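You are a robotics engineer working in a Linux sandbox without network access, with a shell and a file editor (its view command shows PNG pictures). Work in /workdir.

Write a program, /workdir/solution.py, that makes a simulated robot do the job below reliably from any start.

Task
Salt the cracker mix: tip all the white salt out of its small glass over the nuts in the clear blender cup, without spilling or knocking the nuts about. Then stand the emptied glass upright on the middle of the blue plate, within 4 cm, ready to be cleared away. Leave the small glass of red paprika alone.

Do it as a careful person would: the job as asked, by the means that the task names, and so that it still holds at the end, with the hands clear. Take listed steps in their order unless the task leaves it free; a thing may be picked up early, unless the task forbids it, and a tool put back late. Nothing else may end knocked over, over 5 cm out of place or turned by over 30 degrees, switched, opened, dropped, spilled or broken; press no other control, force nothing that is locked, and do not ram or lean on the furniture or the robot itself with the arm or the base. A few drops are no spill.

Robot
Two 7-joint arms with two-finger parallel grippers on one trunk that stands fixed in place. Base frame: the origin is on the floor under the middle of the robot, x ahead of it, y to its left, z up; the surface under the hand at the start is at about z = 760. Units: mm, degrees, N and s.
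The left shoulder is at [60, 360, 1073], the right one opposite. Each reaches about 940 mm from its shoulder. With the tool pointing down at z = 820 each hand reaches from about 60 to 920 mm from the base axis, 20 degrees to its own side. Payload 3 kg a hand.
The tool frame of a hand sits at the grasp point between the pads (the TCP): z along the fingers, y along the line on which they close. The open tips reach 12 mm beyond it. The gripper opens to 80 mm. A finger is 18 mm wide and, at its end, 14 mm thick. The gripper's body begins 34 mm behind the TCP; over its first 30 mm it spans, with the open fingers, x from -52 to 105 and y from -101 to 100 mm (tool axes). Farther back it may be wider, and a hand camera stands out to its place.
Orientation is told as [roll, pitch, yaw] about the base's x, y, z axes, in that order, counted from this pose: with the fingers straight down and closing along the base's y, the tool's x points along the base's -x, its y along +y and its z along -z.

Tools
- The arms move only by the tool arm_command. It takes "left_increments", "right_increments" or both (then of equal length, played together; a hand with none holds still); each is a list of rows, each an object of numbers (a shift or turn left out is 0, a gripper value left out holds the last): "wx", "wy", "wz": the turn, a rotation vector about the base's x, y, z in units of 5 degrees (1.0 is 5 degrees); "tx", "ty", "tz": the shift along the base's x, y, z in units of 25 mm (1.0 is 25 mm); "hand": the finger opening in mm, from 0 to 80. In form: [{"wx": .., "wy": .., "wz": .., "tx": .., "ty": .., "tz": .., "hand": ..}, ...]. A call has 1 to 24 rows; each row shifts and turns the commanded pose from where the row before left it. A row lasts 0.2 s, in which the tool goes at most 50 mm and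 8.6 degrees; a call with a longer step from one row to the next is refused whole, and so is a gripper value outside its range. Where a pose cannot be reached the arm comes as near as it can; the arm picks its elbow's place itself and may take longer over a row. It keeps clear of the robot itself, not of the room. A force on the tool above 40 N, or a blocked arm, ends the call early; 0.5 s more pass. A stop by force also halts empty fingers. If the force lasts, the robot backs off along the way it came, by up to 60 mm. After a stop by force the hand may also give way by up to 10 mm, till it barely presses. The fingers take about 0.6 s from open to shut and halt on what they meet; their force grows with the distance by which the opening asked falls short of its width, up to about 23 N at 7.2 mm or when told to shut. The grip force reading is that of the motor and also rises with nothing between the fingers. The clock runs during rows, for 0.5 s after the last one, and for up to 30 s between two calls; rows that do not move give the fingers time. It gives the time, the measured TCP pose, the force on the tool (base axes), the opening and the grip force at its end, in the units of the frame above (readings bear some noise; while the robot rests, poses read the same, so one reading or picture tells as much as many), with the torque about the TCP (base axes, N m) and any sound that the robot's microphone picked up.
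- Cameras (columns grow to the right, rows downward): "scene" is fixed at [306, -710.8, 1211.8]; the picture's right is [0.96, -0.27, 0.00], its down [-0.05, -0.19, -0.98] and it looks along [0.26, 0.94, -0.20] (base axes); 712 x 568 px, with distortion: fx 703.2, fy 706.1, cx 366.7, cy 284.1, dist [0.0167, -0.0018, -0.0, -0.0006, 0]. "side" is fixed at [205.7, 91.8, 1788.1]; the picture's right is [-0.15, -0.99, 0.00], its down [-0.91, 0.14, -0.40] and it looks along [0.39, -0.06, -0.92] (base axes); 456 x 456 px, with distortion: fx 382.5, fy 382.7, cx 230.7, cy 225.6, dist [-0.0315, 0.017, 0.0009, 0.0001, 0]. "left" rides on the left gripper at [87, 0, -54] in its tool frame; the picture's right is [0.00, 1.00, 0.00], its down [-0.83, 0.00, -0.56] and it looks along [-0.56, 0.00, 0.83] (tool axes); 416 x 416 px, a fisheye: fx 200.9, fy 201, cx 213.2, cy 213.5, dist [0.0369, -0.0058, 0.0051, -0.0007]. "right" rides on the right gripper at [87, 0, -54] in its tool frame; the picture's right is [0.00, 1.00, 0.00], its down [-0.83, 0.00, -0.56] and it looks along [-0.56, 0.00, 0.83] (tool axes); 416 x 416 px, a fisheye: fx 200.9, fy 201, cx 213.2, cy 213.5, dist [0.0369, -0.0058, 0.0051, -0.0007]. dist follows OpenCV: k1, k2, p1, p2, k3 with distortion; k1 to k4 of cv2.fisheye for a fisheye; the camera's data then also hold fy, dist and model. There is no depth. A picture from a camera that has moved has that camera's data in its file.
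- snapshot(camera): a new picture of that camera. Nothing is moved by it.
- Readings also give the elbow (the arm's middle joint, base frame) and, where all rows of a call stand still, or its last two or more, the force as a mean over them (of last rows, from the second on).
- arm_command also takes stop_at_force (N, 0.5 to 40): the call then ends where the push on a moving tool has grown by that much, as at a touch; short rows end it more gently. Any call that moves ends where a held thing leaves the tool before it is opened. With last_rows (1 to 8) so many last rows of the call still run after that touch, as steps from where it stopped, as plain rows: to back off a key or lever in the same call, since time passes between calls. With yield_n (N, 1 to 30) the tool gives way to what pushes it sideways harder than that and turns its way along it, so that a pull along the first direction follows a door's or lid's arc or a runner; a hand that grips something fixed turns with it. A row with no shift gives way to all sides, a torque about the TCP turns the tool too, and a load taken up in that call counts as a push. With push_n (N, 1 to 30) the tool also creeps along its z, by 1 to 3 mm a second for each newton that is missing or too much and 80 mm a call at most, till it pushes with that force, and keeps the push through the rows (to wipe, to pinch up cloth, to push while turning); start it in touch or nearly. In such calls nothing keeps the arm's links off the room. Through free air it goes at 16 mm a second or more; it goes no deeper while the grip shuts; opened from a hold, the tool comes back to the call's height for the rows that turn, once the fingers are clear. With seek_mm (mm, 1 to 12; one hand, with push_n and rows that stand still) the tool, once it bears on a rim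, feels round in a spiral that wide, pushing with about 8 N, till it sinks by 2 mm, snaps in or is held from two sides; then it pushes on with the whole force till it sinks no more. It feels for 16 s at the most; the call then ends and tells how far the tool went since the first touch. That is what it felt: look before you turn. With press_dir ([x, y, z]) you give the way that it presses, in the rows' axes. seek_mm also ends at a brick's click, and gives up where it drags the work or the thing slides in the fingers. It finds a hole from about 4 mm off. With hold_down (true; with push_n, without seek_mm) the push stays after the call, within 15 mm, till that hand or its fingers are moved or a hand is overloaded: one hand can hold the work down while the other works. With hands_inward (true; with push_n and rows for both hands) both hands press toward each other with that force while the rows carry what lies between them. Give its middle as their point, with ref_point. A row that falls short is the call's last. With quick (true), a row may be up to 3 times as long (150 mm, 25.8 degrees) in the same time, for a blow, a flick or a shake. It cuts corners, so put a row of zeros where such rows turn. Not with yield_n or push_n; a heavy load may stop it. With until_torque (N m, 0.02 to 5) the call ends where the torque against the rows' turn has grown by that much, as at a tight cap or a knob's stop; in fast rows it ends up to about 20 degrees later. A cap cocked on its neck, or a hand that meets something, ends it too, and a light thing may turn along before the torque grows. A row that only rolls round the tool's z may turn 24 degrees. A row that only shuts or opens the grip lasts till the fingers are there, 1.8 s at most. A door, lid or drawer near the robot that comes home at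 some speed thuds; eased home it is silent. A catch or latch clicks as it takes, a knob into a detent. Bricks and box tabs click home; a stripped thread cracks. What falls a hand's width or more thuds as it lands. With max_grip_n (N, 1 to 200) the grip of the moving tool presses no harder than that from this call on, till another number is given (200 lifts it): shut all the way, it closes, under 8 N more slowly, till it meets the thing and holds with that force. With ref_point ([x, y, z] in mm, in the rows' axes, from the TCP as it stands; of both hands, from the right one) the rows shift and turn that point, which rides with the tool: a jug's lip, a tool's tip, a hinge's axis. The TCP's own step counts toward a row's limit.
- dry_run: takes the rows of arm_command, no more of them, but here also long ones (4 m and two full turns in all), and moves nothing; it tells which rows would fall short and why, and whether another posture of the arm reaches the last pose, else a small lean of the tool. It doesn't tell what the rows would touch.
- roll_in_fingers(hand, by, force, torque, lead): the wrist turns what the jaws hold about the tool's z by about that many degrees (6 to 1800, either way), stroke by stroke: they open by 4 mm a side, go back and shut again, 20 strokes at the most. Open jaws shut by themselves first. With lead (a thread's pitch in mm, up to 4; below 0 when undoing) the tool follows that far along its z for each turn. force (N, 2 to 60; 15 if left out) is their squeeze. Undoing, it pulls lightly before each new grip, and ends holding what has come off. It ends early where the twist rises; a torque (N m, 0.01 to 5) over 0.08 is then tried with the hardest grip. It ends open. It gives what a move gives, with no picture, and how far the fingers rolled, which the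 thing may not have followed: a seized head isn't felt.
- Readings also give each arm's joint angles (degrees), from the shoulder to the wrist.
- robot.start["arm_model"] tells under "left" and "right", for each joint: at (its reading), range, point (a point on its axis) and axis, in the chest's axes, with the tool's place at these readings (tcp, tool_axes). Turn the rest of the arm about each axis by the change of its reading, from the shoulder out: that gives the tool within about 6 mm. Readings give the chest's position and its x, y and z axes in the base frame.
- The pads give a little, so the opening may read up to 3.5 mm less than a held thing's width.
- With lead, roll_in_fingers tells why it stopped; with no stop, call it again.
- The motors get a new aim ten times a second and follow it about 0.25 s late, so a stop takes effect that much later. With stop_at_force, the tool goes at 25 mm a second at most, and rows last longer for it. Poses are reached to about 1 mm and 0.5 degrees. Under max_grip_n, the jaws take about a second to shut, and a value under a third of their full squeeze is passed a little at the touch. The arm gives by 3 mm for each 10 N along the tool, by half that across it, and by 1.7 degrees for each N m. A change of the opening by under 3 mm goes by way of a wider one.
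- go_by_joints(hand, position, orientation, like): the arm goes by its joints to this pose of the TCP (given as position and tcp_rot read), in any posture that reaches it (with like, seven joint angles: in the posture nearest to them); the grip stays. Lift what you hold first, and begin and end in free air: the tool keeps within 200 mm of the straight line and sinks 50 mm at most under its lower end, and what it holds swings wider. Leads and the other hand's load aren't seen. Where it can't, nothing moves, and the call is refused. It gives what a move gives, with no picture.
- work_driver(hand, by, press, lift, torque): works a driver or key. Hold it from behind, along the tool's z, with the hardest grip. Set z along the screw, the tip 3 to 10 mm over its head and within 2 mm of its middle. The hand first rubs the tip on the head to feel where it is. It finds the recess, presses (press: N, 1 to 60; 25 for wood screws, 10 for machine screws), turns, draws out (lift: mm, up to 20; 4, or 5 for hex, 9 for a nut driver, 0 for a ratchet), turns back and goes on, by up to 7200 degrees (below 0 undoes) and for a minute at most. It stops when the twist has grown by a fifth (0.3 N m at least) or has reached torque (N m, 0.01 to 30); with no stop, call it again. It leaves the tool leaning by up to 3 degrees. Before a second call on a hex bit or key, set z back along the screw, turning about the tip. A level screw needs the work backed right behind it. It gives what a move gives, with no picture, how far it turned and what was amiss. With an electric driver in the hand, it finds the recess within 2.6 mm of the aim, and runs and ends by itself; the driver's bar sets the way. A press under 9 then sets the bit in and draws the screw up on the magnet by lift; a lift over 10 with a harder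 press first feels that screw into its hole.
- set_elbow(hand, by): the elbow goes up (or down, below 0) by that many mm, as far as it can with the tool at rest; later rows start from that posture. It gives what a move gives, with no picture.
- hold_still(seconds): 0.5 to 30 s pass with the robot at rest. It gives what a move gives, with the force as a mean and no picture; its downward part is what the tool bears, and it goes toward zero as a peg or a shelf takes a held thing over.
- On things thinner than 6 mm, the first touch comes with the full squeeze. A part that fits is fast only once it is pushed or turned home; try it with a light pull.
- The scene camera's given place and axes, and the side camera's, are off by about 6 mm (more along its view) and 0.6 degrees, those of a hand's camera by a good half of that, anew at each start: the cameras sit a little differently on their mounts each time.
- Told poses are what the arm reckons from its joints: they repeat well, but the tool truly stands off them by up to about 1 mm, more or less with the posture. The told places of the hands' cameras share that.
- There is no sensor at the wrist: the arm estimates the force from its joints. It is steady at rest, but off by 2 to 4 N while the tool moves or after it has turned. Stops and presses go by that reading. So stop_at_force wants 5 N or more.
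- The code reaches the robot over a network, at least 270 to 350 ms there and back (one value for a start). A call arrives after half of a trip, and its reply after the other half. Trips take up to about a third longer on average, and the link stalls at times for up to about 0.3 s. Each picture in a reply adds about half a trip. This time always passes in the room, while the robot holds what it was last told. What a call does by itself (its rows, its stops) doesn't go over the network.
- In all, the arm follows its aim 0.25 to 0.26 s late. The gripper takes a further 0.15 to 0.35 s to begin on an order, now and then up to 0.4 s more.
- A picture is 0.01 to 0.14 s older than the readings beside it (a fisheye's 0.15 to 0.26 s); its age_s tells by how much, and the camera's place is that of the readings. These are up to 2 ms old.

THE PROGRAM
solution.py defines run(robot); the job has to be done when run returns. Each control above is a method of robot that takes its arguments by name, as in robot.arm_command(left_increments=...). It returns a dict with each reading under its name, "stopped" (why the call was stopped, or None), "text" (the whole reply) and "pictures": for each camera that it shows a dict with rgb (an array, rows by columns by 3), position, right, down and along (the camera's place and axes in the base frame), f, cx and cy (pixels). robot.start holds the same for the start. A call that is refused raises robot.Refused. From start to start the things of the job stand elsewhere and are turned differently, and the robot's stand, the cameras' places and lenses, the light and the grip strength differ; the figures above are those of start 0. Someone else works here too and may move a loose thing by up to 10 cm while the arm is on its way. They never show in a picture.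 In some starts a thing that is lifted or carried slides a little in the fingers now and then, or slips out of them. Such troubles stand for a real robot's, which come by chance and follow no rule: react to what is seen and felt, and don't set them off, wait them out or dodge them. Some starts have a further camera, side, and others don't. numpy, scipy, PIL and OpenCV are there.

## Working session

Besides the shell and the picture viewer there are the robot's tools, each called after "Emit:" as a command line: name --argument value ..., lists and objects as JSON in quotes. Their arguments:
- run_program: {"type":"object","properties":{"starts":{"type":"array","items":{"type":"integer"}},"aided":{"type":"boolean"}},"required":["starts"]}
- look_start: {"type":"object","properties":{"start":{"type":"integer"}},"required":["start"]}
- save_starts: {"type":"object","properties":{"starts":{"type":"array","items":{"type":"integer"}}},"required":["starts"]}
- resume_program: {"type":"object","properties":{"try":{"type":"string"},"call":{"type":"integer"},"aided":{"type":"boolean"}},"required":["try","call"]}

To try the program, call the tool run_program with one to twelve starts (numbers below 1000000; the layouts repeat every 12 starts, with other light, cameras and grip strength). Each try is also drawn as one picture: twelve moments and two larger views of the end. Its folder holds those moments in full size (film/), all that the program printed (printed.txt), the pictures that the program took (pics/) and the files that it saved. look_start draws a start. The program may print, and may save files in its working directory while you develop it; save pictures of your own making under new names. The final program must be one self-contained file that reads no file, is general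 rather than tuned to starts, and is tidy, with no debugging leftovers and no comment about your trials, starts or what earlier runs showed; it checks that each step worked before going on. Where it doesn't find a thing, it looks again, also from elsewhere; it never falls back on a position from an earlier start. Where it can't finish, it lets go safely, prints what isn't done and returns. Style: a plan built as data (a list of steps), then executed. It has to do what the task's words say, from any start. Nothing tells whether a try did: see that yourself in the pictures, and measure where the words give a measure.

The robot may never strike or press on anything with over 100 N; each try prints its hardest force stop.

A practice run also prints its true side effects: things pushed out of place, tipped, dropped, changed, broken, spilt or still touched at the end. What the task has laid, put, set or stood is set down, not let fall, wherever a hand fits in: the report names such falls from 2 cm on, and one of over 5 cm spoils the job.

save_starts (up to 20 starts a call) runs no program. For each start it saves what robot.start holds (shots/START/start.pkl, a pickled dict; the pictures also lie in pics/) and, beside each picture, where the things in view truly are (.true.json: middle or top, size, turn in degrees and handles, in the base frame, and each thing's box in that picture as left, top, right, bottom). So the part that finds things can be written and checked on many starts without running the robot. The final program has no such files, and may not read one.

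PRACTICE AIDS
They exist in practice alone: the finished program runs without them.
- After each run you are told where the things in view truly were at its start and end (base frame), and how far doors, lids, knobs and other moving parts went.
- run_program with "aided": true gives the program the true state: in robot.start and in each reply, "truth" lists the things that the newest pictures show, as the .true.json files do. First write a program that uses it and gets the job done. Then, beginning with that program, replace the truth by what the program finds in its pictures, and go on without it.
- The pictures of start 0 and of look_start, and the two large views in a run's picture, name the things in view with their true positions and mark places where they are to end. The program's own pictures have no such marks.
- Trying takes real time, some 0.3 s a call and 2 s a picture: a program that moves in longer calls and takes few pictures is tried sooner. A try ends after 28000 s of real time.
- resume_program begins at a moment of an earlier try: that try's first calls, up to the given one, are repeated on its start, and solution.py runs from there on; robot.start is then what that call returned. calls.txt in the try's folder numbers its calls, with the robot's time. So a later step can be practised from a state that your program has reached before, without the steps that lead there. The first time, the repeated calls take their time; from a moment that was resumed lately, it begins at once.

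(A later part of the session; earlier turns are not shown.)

Emit:
resume_program --try "015_start1000" --call 12

```text
start 1000: the program ran to its end; ended at 26 s after 0 calls; force stops 0; side effects: salt glass is still touched; picture: runs/017_start1000/film.png
truly, at the start (base frame, mm): salt glass middle [878.0, -9.0, 816.0], turned -146.0 degrees; blender cup middle [848.0, -99.0, 838.0], turned -90.0 degrees; side plate top [502.0, -38.0, 766.0], turned 175.0 degrees; macadamia nut middle [820.0, -121.0, 861.0], turned 117.0 degrees; macadamia nut middle [818.0, -97.0, 867.0], turned 6.0 degrees; macadamia nut middle [838.0, -132.0, 862.0], turned 95.0 degrees; macadamia nut middle [854.0, -136.0, 871.0], turned 177.0 degrees; macadamia nut middle [832.0, -111.0, 859.0], turned 166.0 degrees; macadamia nut middle [824.0, -81.0, 865.0], turned 160.0 degrees; macadamia nut middle [831.0, -126.0, 846.0], turned -126.0 degrees; macadamia nut middle [852.0, -116.0, 862.0], turned 25.0 degrees; macadamia nut middle [819.0, -102.0, 848.0], turned 174.0 degrees; macadamia nut middle [874.0, -131.0, 870.0], turned 39.0 degrees; macadamia nut middle [841.0, -94.0, 860.0], turned 30.0 degrees; macadamia nut middle [863.0, -133.0, 855.0], turned 1.0 degrees; macadamia nut middle [872.0, -110.0, 868.0], turned -2.0 degrees
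truly, at the end (base frame, mm): salt glass middle [775.0, -26.0, 941.0], turned -125.0 degrees; blender cup middle [848.0, -99.0, 838.0], turned -90.0 degrees; side plate top [502.0, -38.0, 766.0], turned 175.0 degrees; macadamia nut middle [824.0, -81.0, 865.0], turned 160.0 degrees; macadamia nut middle [836.0, -68.0, 861.0], turned 24.0 degrees; macadamia nut middle [818.0, -97.0, 867.0], turned 6.0 degrees; macadamia nut middle [853.0, -64.0, 864.0], turned 174.0 degrees; macadamia nut middle [842.0, -77.0, 854.0], turned 9.0 degrees; macadamia nut middle [841.0, -94.0, 860.0], turned 30.0 degrees; macadamia nut middle [858.0, -83.0, 861.0], turned 39.0 degrees; macadamia nut middle [819.0, -102.0, 848.0], turned 174.0 degrees; macadamia nut middle [872.0, -69.0, 861.0], turned -33.0 degrees; macadamia nut middle [832.0, -111.0, 859.0], turned 166.0 degrees; macadamia nut middle [820.0, -121.0, 861.0], turned 117.0 degrees; macadamia nut middle [860.0, -69.0, 850.0], turned -135.0 degrees; macadamia nut middle [871.0, -93.0, 868.0], turned -2.0 degrees
{'left_position': [775.7, -25.5, 964.2], 'left_grip_width': 39.6, 'left_grip_force': 21.8}
```

```bash
cd /workdir; cp draft.py solution.py; md5sum solution.py
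```

```text
0d40f250226babbb1a2ca6ddf760ed32  solution.py
```

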